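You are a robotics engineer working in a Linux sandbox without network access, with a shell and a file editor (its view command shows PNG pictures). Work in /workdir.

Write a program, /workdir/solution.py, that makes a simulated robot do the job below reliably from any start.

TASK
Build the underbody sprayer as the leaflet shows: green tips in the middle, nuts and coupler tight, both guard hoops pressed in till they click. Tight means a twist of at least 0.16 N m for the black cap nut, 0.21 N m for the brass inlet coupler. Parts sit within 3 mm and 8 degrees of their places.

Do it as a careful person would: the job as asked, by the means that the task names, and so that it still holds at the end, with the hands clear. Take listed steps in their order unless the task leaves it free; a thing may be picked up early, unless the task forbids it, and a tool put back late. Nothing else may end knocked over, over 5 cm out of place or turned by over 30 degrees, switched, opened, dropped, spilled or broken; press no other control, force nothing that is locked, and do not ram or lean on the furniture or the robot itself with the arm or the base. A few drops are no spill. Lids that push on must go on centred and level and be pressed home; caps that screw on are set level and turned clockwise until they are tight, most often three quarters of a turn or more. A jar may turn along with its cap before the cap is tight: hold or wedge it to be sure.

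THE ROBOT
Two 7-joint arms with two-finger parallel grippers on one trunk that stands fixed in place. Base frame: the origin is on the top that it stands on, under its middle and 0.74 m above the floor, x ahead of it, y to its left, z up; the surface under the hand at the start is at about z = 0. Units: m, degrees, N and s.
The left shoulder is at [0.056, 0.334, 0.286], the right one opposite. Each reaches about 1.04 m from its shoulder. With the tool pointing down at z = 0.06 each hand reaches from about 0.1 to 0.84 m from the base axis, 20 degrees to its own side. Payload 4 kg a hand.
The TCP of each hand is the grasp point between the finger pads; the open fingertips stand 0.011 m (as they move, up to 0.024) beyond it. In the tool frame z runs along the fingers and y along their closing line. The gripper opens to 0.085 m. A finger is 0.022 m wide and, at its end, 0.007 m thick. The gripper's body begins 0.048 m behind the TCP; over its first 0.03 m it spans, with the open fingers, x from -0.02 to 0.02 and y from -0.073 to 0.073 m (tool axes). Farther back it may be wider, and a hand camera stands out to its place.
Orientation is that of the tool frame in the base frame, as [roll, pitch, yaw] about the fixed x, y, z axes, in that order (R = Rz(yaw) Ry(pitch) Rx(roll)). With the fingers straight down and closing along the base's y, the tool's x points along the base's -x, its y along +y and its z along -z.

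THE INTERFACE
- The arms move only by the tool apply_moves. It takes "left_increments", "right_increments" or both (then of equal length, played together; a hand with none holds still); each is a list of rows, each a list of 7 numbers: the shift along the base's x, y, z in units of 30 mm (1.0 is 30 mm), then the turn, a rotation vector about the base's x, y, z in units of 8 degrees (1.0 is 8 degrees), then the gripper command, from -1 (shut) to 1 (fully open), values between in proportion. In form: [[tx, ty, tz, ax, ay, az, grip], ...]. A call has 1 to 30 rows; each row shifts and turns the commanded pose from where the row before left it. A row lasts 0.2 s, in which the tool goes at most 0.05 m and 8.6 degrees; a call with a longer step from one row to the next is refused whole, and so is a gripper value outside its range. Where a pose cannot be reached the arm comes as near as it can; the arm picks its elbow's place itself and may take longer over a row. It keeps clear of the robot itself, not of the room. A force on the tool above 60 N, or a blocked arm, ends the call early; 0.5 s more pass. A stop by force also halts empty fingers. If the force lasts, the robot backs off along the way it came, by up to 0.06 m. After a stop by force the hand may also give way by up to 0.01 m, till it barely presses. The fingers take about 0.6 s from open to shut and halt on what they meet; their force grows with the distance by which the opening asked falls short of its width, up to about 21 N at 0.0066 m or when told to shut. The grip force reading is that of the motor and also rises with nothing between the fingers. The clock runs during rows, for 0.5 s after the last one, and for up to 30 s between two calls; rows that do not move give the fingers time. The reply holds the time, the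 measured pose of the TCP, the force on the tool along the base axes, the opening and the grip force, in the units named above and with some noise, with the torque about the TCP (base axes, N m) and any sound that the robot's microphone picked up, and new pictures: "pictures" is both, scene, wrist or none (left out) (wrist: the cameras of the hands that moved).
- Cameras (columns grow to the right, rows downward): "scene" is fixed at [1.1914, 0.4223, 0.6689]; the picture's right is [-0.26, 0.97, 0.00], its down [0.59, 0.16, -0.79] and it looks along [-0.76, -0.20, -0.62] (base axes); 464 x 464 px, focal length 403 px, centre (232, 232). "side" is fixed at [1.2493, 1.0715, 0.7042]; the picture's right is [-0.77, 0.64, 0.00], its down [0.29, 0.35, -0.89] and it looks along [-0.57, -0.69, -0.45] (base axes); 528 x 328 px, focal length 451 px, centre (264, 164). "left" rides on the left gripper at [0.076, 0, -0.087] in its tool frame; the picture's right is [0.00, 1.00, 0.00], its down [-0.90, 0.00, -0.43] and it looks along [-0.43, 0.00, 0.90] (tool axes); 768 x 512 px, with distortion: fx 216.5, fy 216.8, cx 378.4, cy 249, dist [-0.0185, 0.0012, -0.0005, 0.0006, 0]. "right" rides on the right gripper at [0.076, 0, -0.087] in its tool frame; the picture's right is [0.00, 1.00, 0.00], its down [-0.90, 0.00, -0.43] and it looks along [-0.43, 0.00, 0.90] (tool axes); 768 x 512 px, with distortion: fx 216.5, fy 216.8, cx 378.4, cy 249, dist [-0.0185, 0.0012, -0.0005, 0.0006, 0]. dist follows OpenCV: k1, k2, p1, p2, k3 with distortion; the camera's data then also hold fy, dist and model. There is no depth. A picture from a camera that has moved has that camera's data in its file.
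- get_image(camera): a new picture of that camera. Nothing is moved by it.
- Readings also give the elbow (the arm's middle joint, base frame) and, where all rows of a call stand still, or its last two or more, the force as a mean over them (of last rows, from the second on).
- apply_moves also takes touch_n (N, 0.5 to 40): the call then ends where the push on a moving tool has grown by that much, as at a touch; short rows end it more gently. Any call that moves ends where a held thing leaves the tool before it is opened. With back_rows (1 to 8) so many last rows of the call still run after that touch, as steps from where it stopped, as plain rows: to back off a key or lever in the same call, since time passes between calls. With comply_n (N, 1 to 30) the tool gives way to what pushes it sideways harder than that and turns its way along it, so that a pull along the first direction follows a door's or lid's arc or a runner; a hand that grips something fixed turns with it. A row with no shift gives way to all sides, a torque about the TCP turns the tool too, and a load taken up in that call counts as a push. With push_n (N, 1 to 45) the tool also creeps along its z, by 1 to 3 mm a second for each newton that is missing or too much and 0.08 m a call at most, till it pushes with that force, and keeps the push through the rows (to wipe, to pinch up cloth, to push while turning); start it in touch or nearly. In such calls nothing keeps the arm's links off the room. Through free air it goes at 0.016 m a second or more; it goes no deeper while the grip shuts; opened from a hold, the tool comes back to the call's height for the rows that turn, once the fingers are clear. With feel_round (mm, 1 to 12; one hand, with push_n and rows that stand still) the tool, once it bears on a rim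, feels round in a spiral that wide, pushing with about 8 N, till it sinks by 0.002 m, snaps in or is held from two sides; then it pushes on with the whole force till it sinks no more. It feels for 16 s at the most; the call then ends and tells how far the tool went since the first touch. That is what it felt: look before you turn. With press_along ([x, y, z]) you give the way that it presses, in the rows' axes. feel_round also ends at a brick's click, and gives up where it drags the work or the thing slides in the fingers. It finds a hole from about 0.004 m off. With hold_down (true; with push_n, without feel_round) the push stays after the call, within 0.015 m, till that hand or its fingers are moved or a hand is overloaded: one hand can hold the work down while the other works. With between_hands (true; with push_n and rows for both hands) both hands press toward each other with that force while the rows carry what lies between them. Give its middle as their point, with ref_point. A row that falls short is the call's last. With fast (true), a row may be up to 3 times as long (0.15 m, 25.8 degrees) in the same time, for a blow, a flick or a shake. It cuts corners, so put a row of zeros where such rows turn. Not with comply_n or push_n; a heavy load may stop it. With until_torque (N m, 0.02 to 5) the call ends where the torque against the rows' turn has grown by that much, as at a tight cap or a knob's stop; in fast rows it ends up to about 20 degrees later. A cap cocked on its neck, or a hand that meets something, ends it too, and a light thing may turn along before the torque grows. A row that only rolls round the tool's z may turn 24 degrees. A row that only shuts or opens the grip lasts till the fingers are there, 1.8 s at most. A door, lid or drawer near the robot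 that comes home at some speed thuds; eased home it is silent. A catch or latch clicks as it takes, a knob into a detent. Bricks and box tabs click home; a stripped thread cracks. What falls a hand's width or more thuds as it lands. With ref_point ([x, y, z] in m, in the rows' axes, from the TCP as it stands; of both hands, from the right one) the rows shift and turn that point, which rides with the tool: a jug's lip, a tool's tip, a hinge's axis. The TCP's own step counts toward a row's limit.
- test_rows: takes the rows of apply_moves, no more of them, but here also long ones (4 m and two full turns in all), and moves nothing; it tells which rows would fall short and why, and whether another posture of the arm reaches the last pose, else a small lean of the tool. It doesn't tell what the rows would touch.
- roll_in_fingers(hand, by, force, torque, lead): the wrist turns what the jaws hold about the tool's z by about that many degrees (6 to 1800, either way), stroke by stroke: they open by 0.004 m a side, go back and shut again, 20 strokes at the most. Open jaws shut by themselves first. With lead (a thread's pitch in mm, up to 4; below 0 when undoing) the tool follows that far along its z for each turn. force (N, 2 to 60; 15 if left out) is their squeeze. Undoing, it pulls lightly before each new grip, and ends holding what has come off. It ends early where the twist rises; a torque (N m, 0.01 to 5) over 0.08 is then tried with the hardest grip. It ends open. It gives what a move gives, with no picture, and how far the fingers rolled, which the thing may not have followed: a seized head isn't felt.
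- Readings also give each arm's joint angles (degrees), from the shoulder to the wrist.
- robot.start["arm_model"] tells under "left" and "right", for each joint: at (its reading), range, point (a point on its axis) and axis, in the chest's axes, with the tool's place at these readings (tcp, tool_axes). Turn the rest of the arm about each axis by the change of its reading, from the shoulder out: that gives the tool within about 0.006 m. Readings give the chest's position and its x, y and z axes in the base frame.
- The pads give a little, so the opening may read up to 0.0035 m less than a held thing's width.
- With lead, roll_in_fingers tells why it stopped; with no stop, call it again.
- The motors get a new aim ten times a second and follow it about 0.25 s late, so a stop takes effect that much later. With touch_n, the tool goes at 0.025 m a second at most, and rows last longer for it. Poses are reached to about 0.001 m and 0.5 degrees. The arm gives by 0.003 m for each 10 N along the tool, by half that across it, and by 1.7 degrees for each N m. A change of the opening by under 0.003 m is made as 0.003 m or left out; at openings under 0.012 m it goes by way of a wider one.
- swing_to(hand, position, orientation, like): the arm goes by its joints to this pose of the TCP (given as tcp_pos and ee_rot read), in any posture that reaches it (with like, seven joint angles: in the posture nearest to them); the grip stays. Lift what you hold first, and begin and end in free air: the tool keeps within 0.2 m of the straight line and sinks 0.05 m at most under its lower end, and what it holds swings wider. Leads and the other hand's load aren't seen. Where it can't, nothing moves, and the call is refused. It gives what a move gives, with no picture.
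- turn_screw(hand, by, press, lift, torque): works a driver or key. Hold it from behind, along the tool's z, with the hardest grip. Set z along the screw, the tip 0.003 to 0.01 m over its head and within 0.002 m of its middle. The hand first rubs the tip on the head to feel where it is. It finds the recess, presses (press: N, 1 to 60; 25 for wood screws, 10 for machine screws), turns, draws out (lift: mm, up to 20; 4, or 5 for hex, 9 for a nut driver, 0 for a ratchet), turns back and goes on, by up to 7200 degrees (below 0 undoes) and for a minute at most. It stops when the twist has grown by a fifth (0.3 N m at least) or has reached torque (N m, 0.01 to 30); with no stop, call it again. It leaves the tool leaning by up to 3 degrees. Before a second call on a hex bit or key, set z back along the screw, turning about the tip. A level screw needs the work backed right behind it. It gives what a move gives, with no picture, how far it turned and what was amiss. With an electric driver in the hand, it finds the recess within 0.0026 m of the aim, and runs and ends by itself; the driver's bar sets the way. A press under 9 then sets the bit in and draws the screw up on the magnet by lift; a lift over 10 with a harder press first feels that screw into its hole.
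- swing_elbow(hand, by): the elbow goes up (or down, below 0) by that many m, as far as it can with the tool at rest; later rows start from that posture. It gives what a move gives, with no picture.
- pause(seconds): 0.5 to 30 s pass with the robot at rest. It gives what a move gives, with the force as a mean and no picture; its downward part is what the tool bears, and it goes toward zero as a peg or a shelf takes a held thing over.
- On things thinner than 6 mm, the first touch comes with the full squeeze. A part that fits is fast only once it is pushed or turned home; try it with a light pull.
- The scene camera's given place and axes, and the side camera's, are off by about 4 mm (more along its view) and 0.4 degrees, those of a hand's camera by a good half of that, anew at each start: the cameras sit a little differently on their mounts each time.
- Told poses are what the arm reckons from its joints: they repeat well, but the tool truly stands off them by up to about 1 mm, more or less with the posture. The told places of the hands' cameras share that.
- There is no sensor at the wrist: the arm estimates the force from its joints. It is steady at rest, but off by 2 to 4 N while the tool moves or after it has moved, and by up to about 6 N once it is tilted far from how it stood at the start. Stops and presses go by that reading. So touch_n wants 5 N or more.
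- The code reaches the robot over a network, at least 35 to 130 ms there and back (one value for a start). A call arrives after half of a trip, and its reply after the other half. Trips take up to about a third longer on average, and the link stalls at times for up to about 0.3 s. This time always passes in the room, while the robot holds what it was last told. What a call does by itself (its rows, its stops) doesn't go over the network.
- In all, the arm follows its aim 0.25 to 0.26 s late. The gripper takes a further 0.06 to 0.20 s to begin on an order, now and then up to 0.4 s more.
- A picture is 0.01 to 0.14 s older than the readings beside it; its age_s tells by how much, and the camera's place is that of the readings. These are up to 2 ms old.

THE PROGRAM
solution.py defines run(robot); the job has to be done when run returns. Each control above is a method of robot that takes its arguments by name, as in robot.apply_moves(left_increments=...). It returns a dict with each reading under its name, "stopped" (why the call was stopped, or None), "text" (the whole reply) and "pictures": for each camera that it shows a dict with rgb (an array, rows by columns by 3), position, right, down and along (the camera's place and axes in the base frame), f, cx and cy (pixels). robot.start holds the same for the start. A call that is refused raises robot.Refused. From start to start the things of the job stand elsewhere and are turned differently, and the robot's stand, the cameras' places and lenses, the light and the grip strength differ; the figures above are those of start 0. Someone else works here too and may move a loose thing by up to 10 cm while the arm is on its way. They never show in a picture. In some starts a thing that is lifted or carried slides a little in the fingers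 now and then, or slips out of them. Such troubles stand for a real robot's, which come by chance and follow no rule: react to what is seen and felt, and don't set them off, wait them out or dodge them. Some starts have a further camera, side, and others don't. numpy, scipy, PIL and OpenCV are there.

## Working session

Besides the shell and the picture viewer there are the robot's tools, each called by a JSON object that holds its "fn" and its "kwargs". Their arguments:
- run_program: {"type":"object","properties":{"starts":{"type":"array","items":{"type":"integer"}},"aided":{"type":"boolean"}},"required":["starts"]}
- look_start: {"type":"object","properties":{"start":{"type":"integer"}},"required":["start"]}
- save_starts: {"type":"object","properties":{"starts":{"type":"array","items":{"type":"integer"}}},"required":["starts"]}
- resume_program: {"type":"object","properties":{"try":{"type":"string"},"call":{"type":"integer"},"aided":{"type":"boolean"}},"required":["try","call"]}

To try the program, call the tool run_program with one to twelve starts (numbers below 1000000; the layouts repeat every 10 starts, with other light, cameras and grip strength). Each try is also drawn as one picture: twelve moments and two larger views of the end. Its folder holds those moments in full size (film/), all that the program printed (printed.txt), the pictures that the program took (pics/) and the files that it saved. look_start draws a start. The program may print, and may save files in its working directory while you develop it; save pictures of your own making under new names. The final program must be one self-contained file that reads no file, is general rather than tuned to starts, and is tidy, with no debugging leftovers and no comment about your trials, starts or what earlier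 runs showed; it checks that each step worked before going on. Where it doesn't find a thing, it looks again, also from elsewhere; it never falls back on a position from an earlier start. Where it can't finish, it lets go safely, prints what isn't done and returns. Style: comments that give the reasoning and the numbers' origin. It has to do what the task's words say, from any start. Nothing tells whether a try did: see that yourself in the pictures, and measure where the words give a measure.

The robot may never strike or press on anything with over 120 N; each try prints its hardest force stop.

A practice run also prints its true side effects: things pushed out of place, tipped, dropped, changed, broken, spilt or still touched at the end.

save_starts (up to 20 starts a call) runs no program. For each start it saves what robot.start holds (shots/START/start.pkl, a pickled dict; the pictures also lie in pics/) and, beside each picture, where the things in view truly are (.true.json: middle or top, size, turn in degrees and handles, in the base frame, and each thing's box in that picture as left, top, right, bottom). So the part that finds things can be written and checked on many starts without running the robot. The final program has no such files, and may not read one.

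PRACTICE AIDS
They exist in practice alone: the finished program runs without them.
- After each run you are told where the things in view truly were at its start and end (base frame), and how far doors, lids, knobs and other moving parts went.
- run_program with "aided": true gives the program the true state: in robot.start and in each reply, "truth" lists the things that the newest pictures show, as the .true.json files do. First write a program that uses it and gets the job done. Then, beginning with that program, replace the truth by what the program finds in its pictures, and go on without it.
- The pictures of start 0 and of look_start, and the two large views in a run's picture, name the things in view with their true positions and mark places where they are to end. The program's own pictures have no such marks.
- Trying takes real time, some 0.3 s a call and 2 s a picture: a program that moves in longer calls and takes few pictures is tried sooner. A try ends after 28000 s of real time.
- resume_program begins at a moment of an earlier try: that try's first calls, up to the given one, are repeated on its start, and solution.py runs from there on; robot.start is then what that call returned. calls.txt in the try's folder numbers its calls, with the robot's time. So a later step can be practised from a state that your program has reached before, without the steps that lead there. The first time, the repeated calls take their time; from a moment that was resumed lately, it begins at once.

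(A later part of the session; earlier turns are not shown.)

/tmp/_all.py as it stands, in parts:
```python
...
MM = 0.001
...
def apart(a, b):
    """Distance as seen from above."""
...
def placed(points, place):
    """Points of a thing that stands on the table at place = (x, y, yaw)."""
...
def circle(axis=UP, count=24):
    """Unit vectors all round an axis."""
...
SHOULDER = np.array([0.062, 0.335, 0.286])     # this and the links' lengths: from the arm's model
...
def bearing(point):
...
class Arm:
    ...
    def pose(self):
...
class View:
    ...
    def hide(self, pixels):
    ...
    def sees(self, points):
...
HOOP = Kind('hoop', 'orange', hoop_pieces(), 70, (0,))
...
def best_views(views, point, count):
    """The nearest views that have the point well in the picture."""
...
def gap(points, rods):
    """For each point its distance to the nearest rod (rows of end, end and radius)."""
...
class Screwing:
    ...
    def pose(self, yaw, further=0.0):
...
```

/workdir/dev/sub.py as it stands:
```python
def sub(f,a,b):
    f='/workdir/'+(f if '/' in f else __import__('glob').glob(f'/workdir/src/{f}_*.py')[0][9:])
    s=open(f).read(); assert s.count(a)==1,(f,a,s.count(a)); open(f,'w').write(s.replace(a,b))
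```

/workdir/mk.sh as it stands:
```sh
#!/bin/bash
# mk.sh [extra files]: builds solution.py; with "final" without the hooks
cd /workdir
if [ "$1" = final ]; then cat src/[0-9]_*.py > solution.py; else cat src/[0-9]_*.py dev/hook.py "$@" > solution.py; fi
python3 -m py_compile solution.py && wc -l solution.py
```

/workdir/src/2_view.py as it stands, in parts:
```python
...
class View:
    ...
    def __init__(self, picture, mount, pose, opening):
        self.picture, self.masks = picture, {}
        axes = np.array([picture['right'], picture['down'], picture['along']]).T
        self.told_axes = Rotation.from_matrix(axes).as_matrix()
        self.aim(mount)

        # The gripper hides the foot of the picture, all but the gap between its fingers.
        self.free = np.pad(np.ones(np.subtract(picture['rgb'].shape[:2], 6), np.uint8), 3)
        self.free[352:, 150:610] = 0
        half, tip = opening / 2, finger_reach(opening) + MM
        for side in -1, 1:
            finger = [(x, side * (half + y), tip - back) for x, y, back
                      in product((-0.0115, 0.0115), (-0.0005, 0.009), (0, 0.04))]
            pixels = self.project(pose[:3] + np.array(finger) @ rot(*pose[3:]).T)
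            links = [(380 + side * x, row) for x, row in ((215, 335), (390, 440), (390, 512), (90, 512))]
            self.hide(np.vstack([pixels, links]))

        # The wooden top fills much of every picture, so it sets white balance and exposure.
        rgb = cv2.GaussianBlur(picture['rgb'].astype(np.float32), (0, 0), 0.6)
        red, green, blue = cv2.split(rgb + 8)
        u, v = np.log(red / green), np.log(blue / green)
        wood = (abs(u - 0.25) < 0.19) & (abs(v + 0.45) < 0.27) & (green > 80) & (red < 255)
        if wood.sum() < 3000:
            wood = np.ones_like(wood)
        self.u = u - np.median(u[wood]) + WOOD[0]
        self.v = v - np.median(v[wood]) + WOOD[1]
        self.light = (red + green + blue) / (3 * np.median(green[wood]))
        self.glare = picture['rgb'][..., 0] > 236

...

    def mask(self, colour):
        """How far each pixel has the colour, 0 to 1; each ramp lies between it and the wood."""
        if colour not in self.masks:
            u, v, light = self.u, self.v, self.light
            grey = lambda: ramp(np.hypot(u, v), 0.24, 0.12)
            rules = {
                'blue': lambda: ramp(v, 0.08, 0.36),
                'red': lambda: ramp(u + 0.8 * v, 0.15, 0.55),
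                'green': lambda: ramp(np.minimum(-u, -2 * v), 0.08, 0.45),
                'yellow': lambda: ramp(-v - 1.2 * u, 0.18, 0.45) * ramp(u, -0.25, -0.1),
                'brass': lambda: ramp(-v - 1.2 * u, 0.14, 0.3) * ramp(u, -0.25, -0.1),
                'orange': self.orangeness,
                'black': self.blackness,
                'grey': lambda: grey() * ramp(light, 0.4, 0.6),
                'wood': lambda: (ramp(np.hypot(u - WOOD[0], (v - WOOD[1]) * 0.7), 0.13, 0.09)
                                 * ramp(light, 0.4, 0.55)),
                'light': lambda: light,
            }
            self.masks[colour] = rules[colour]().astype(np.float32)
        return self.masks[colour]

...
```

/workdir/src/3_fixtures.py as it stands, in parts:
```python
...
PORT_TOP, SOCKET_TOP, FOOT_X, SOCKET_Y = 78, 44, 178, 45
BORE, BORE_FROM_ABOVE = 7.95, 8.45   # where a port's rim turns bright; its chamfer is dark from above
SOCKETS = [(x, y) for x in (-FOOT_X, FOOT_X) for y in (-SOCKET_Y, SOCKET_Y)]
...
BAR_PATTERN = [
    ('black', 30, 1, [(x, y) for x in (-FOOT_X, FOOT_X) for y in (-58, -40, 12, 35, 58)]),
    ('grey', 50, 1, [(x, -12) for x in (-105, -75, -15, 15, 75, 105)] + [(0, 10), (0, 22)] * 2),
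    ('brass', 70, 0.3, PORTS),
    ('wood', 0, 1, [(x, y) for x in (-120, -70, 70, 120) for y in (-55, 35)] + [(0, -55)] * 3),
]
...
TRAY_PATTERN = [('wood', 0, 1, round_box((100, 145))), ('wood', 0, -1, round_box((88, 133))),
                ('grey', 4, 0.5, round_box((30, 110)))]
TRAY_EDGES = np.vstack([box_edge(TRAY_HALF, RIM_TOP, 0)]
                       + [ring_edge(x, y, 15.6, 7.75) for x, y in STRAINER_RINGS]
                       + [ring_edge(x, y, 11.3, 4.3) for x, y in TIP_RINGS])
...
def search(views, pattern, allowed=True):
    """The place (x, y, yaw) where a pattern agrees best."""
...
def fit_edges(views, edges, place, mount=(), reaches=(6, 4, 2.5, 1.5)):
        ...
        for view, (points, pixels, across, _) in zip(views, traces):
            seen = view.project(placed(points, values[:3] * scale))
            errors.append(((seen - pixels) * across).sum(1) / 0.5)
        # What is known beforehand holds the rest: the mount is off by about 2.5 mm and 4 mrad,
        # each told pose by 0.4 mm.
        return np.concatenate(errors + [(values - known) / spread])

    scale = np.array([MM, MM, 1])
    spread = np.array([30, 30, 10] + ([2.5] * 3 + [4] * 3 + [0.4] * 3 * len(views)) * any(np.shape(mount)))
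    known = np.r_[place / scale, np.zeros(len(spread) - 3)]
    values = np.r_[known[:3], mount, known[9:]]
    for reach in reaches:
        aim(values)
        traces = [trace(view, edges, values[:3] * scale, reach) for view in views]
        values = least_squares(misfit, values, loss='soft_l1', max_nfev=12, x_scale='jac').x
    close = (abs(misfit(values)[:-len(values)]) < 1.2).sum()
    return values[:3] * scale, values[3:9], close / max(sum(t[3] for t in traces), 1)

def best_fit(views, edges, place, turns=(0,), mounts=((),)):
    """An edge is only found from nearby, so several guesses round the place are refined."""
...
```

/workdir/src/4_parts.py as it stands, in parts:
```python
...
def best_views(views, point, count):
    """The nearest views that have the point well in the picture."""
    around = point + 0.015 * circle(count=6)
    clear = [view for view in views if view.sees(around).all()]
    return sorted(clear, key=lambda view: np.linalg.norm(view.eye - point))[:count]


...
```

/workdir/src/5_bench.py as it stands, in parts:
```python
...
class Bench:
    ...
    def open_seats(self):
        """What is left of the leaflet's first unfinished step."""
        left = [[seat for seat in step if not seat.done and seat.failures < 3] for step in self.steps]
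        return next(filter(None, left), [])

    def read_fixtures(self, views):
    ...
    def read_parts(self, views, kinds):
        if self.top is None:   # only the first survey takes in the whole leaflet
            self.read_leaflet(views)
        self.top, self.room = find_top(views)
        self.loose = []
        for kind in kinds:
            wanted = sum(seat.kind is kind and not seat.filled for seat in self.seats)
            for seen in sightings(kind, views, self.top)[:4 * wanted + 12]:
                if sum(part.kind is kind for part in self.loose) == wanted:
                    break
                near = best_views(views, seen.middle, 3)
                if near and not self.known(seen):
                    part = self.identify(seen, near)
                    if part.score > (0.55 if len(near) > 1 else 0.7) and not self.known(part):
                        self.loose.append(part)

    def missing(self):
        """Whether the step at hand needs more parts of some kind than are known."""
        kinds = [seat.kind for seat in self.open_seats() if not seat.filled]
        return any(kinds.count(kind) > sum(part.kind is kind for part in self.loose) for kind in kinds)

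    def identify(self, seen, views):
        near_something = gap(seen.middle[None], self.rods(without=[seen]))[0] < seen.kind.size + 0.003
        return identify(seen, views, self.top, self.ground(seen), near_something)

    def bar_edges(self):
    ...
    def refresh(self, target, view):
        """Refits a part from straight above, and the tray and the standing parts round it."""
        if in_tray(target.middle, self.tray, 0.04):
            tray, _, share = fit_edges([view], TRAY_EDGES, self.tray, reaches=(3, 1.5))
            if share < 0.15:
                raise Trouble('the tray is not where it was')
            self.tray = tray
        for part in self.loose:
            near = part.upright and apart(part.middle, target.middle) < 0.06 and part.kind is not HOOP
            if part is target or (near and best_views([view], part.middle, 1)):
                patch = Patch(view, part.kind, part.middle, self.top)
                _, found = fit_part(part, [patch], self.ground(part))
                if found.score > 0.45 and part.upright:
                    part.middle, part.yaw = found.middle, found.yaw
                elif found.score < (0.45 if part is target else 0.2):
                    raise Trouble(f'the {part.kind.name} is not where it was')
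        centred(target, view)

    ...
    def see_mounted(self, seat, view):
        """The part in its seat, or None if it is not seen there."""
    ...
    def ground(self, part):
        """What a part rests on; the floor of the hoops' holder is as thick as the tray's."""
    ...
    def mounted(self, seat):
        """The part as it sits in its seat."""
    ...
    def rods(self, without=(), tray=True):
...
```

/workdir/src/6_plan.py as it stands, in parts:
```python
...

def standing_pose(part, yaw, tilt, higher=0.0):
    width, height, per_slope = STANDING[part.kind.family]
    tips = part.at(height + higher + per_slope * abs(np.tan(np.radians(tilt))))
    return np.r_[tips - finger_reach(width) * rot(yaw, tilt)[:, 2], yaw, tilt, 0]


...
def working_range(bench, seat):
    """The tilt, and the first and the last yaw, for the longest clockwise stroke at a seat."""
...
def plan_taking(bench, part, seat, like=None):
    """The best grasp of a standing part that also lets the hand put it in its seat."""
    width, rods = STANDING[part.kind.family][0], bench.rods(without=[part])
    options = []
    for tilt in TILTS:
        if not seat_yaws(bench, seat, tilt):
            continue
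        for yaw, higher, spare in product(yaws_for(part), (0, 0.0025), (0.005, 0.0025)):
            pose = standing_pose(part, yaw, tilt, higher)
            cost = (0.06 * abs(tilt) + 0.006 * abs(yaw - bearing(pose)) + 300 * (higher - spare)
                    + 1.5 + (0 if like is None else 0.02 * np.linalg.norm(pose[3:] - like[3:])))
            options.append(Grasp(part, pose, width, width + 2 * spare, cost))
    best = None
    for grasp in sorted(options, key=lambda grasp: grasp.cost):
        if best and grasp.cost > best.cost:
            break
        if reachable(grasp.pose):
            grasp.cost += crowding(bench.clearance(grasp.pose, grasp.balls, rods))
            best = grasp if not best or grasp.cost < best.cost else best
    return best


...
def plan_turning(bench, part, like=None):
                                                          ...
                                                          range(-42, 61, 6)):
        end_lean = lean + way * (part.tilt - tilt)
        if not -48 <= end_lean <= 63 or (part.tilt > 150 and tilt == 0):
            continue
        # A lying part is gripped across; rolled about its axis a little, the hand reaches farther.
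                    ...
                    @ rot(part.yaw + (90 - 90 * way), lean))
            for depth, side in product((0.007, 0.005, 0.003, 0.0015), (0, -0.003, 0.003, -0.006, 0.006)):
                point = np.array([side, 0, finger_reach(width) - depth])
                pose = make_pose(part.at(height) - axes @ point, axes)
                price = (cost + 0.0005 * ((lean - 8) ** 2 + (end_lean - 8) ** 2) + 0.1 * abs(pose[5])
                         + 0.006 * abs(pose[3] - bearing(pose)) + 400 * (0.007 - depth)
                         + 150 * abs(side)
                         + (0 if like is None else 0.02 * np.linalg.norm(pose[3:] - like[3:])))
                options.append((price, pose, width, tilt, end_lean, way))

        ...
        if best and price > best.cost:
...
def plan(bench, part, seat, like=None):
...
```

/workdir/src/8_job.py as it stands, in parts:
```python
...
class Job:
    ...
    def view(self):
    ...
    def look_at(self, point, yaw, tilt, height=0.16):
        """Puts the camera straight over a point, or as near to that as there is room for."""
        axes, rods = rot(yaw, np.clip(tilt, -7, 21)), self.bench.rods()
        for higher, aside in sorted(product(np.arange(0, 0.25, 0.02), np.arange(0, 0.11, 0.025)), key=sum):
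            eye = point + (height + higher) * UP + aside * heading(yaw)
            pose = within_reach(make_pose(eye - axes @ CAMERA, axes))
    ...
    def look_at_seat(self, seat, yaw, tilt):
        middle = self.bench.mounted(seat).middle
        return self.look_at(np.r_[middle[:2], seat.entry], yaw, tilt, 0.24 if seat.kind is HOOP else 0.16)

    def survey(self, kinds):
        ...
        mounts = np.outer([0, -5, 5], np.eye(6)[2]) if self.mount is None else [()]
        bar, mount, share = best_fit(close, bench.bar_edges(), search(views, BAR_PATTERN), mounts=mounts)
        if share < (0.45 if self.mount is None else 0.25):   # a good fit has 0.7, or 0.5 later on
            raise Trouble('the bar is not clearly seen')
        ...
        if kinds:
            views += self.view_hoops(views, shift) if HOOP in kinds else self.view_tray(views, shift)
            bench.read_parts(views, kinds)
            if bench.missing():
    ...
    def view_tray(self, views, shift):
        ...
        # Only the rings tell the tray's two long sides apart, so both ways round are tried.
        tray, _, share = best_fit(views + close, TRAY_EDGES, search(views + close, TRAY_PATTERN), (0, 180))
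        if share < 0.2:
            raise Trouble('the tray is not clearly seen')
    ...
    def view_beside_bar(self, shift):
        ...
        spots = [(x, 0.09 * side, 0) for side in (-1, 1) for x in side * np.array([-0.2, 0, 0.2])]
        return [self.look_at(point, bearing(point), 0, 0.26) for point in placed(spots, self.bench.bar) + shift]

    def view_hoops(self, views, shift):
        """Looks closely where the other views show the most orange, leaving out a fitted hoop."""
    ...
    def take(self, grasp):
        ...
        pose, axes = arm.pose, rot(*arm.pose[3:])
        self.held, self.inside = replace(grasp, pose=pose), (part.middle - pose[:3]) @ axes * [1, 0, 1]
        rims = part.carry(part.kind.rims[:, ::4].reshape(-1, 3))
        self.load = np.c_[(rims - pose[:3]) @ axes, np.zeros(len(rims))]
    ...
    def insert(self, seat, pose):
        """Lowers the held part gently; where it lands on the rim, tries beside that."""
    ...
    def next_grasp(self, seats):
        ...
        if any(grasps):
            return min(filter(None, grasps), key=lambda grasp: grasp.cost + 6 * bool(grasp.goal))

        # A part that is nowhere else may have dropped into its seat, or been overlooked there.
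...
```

```bash
cd /workdir && cat > /tmp/e4.py <<'E'
import sys; sys.path.insert(0,'dev')
from sub import sub
sub('2','''            links = [(380 + side * x, row) for x, row in ((215, 335), (390, 440), (390, 512), (90, 512))]
            self.hide(np.vstack([pixels, links]))
''','''            links = np.array([(215, 335), (390, 440), (390, 512), (90, 512)]) * [side, 1] + [380, 0]
            self.hide(np.vstack([pixels, links]))
''')
sub('3',"BORE, BORE_FROM_ABOVE = 7.95, 8.45   # where a port's rim turns bright; its chamfer is dark from above",
 "BORE, BORE_FROM_ABOVE = 7.95, 8.45   # where a port's rim turns bright, seen from aside and above")
sub('3','''    spread = np.array([30, 30, 10] + ([2.5] * 3 + [4] * 3 + [0.4] * 3 * len(views)) * any(np.shape(mount)))
''','''    cameras = [2.5] * 3 + [4] * 3 + [0.4] * 3 * len(views) if len(mount) else []
    spread = np.array([30, 30, 10] + cameras)
''')
sub('5','''        left = [[seat for seat in step if not seat.done and seat.failures < 3] for step in self.steps]
''','''        left = [[seat for seat in step if not seat.done and seat.failures < 3]
                for step in self.steps]
''')
sub('5','''        return any(kinds.count(kind) > sum(part.kind is kind for part in self.loose) for kind in kinds)
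''','''        return any(kinds.count(kind) > self.count(kind) for kind in kinds)

    def count(self, kind):
        return sum(part.kind is kind for part in self.loose)
''')
sub('5','''                if sum(part.kind is kind for part in self.loose) == wanted:
''','''                if self.count(kind) == wanted:
''')
sub('5','''        near_something = gap(seen.middle[None], self.rods(without=[seen]))[0] < seen.kind.size + 0.003
        return identify(seen, views, self.top, self.ground(seen), near_something)
''','''        room = gap(seen.middle[None], self.rods(without=[seen]))[0] - seen.kind.size
        return identify(seen, views, self.top, self.ground(seen), may_lean=room < 0.003)
''')
sub('5','''            near = part.upright and apart(part.middle, target.middle) < 0.06 and part.kind is not HOOP
            if part is target or (near and best_views([view], part.middle, 1)):
''','''            near = part.upright and apart(part.middle, target.middle) < 0.06
            if part is target or (near and part.kind is not HOOP and view.shows(part.middle)):
''')
sub('4','''    around = point + 0.015 * circle(count=6)
    clear = [view for view in views if view.sees(around).all()]
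''','''    clear = [view for view in views if view.shows(point)]
''')
sub('2','''    def mask(self, colour):
''','''    def shows(self, point):
        return self.sees(point + 0.015 * circle(count=6)).all()

    def mask(self, colour):
''')
sub('6','''            for depth, side in product((0.007, 0.005, 0.003, 0.0015), (0, -0.003, 0.003, -0.006, 0.006)):
''','''            for depth, side in np.array([*product((7, 5, 3, 1.5), (0, -3, 3, -6, 6))]) * MM:
''')
sub('6','''                price = (cost + 0.0005 * ((lean - 8) ** 2 + (end_lean - 8) ** 2) + 0.1 * abs(pose[5])
                         + 0.006 * abs(pose[3] - bearing(pose)) + 400 * (0.007 - depth)
                         + 150 * abs(side)
                         + (0 if like is None else 0.02 * np.linalg.norm(pose[3:] - like[3:])))
''','''                price = (cost + 0.0005 * ((lean - 8) ** 2 + (end_lean - 8) ** 2)
                         + 0.1 * abs(pose[5]) + 400 * (0.007 - depth) + 150 * abs(side)
                         + twisting(pose, like))
''')
sub('6','''            cost = (0.06 * abs(tilt) + 0.006 * abs(yaw - bearing(pose)) + 300 * (higher - spare)
                    + 1.5 + (0 if like is None else 0.02 * np.linalg.norm(pose[3:] - like[3:])))
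''','''            cost = 0.06 * abs(tilt) + 300 * (higher + 0.005 - spare) + twisting(pose, like)
''')
sub('6','''def standing_pose(''','''def twisting(pose, like):
    """The cost of turning the hand aside, and of giving up a pose that it has taken already."""
    change = 0 if like is None else np.linalg.norm(pose[3:] - like[3:])
    return 0.006 * abs(pose[3] - bearing(pose)) + 0.02 * change


def standing_pose(''')
sub('8','''        for higher, aside in sorted(product(np.arange(0, 0.25, 0.02), np.arange(0, 0.11, 0.025)), key=sum):
''','''        shifts = product(np.arange(0, 0.25, 0.02), np.arange(0, 0.11, 0.025))
        for higher, aside in sorted(shifts, key=sum):
''')
sub('8','''        middle = self.bench.mounted(seat).middle
        return self.look_at(np.r_[middle[:2], seat.entry], yaw, tilt, 0.24 if seat.kind is HOOP else 0.16)
''','''        point = np.r_[self.bench.mounted(seat).middle[:2], seat.entry]
        return self.look_at(point, yaw, tilt, 0.24 if seat.kind is HOOP else 0.16)
''')
sub('8','''        bar, mount, share = best_fit(close, bench.bar_edges(), search(views, BAR_PATTERN), mounts=mounts)
''','''        guess = search(views, BAR_PATTERN)
        bar, mount, share = best_fit(close, bench.bar_edges(), guess, mounts=mounts)
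''')
sub('8','''            views += self.view_hoops(views, shift) if HOOP in kinds else self.view_tray(views, shift)
''','''            views += (self.view_hoops if HOOP in kinds else self.view_tray)(views, shift)
''')
sub('8','''        tray, _, share = best_fit(views + close, TRAY_EDGES, search(views + close, TRAY_PATTERN), (0, 180))
''','''        views = views + close
        tray, _, share = best_fit(views, TRAY_EDGES, search(views, TRAY_PATTERN), turns=(0, 180))
''')
sub('8','''        return [self.look_at(point, bearing(point), 0, 0.26) for point in placed(spots, self.bench.bar) + shift]
''','''        return [self.look_at(point, bearing(point), 0, 0.26)
                for point in placed(spots, self.bench.bar) + shift]
''')
sub('8','''        self.held, self.inside = replace(grasp, pose=pose), (part.middle - pose[:3]) @ axes * [1, 0, 1]
''','''        self.held = replace(grasp, pose=pose)
        self.inside = (part.middle - pose[:3]) @ axes * [1, 0, 1]   # the fingers centre it in y
''')
sub('8','''            return min(filter(None, grasps), key=lambda grasp: grasp.cost + 6 * bool(grasp.goal))
''','''            return min(filter(None, grasps), key=lambda grasp: grasp.cost + 6 * bool(grasp.goal))
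''')
E
python3 /tmp/e4.py && ./mk.sh && awk 'length>100{print FILENAME": "FNR": "$0}' src/*.py; cat dev/t_plan.py | head -30
```

```text
1722 solution.py
src/8_job.py: 312:             grasps += [plan(self.bench, part, seat) for part in self.bench.loose if part.kind is kind]
exec(open('dev/lib.py').read())
from truth_list import things
B=pickle.load(open('/tmp/bench.pk','rb'))
K={k.name:k for k in (RED,BLUE,GREEN,YELLOW,NUT,COUPLER,HOOP)}
def show(g): return 'NONE' if not g else 'cost %.1f pose %s open %.3f'%(g.cost,(g.pose*[1000,1000,1000,1,1,1]).round(),g.opening)+('' if not g.goal else ' -> %s yaw %.0f tilt %.0f tool %s'%(g.goal.middle,g.goal.yaw,g.goal.tilt,make_pose(np.zeros(3),g.axes)[3:].round()))
for s in map(int,sys.argv[1:]):
    b=Bench(); b.bar,b.tray,b.leaflet,b.top,b.room,L=B[s]; b.loose=[Part(K[n],m,y,t if t>20 else 0) for n,m,y,t in L if 'hoop' not in n]
    if not any(p.kind is COUPLER for p in b.loose):
        c={20:(.565,.037,-64),21:(.571,.063,23),22:(.595,.03,-23),29:(.541,.059,-13)}[s]; b.loose.append(Part(COUPLER,np.array([c[0],c[1],.016])-.0135*heading(c[2]),c[2],90))
    print('==',s); t0=time.time(); worst=0
    for step in b.steps:
        if step is b.steps[3]: b.loose=[Part(HOOP,np.array([x,.177,.074]),5.) for x in ((.137,.086) if s!=27 else (.043,-.008))]
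        for seat in step:
            for it in range(4):
                c=[p for p in b.loose if p.kind is seat.kind]; c.sort(key=lambda p:not p.upright)
                t1=time.time(); g=plan(b,c[0],seat)
                if not g or g.cost>2 or g.goal: print('  ',c[0].kind.name,c[0].middle,round(c[0].yaw),round(c[0].tilt),show(g),'%.1fs'%(time.time()-t1))
                b.loose.remove(c[0])
                if not g or not g.goal: break
                b.loose.append(g.goal)
            seat.filled=True; w=working_range(b,seat); seat.done=True
            if seat.rest>seat.home: print('     work',seat.kind.name,seat.spot,np.round(w))
    print('  ',[ (lambda r:(r[0],r[-1]) if r else None)([int(a) for a in seat_yaws(b,seat,0)]) for seat in b.steps[2]],'%.1f'%(time.time()-t0))
```

```bash
cd /workdir && cat > /tmp/e5.py <<'E'
import sys; sys.path.insert(0,'dev')
from sub import sub
sub('8','''        grasps = []
        for kind in dict.fromkeys(seat.kind for seat in seats):
            seat = max((seat for seat in seats if seat.kind is kind),
                       key=lambda seat: apart(self.bench.mounted(seat).middle, SHOULDER))
            grasps += [plan(self.bench, part, seat) for part in self.bench.loose if part.kind is kind]
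''','''        bench, grasps = self.bench, []
        for kind in dict.fromkeys(seat.kind for seat in seats):
            seat = max((seat for seat in seats if seat.kind is kind),
                       key=lambda seat: apart(bench.mounted(seat).middle, SHOULDER))
            grasps += [plan(bench, part, seat) for part in bench.loose if part.kind is kind]
''')
sub('8','''            tilt, yaw, _ = working_range(self.bench, seat)
            seat.filled = bool(self.bench.see_mounted(seat, self.look_at_seat(seat, yaw, tilt)))
''','''            tilt, yaw, _ = working_range(bench, seat)
            seat.filled = bool(bench.see_mounted(seat, self.look_at_seat(seat, yaw, tilt)))
''')
E
python3 /tmp/e5.py && ./mk.sh && (timeout 200 python3 dev/t_plan.py 21 2>&1 | tail -22 | cut -c1-170)
```

```text
1722 solution.py
== 21
   green tip [0.734 0.243 0.013] 299 106 cost 9.6 pose [731. 249.  31. -61.  -0.   0.] open 0.029 -> [0.472 0.08  0.008] yaw -147 tilt 105 tool [-147.    1.    0.] 1.5s
   green tip [0.472 0.08  0.008] -147 105 cost 3.6 pose [465.  75.  26.  33.  36.   0.] open 0.029 -> [0.448 0.056 0.01 ] yaw 174 tilt 42 tool [ -6. -27.   0.] 1.7s
   green tip [0.448 0.056 0.01 ] 174 42 cost 1.7 pose [432.  58.  28.  -6.  42.   0.] open 0.022 -> [0.472 0.08  0.011] yaw 148 tilt 0 tool [-32.  -0.   0.] 0.7s
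     work black nut (-132, -12) [  0.  63. -97.]
     work black nut (-46, -12) [   0.   60. -100.]
     work black nut (46, -12) [   0.   54. -106.]
     work black nut (132, -12) [   0.   45. -115.]
   brass coupler [0.559 0.058 0.016] 23 90 cost 2.9 pose [567.  61.  29.  23. -36.   0.] open 0.042 -> [0.424 0.056 0.013] yaw -8 tilt 0 tool [-8. 54.  0.] 0.5s
     work brass coupler (0, 46) [   0.   50. -110.]
     work orange hoop (-178, 0) [  0. -89. -89.]
     work orange hoop (178, 0) [  0. -89. -89.]
   [(-30, 30), (-140, 100), (-140, 90), (-30, 40), (-150, 90)] 8.7
```

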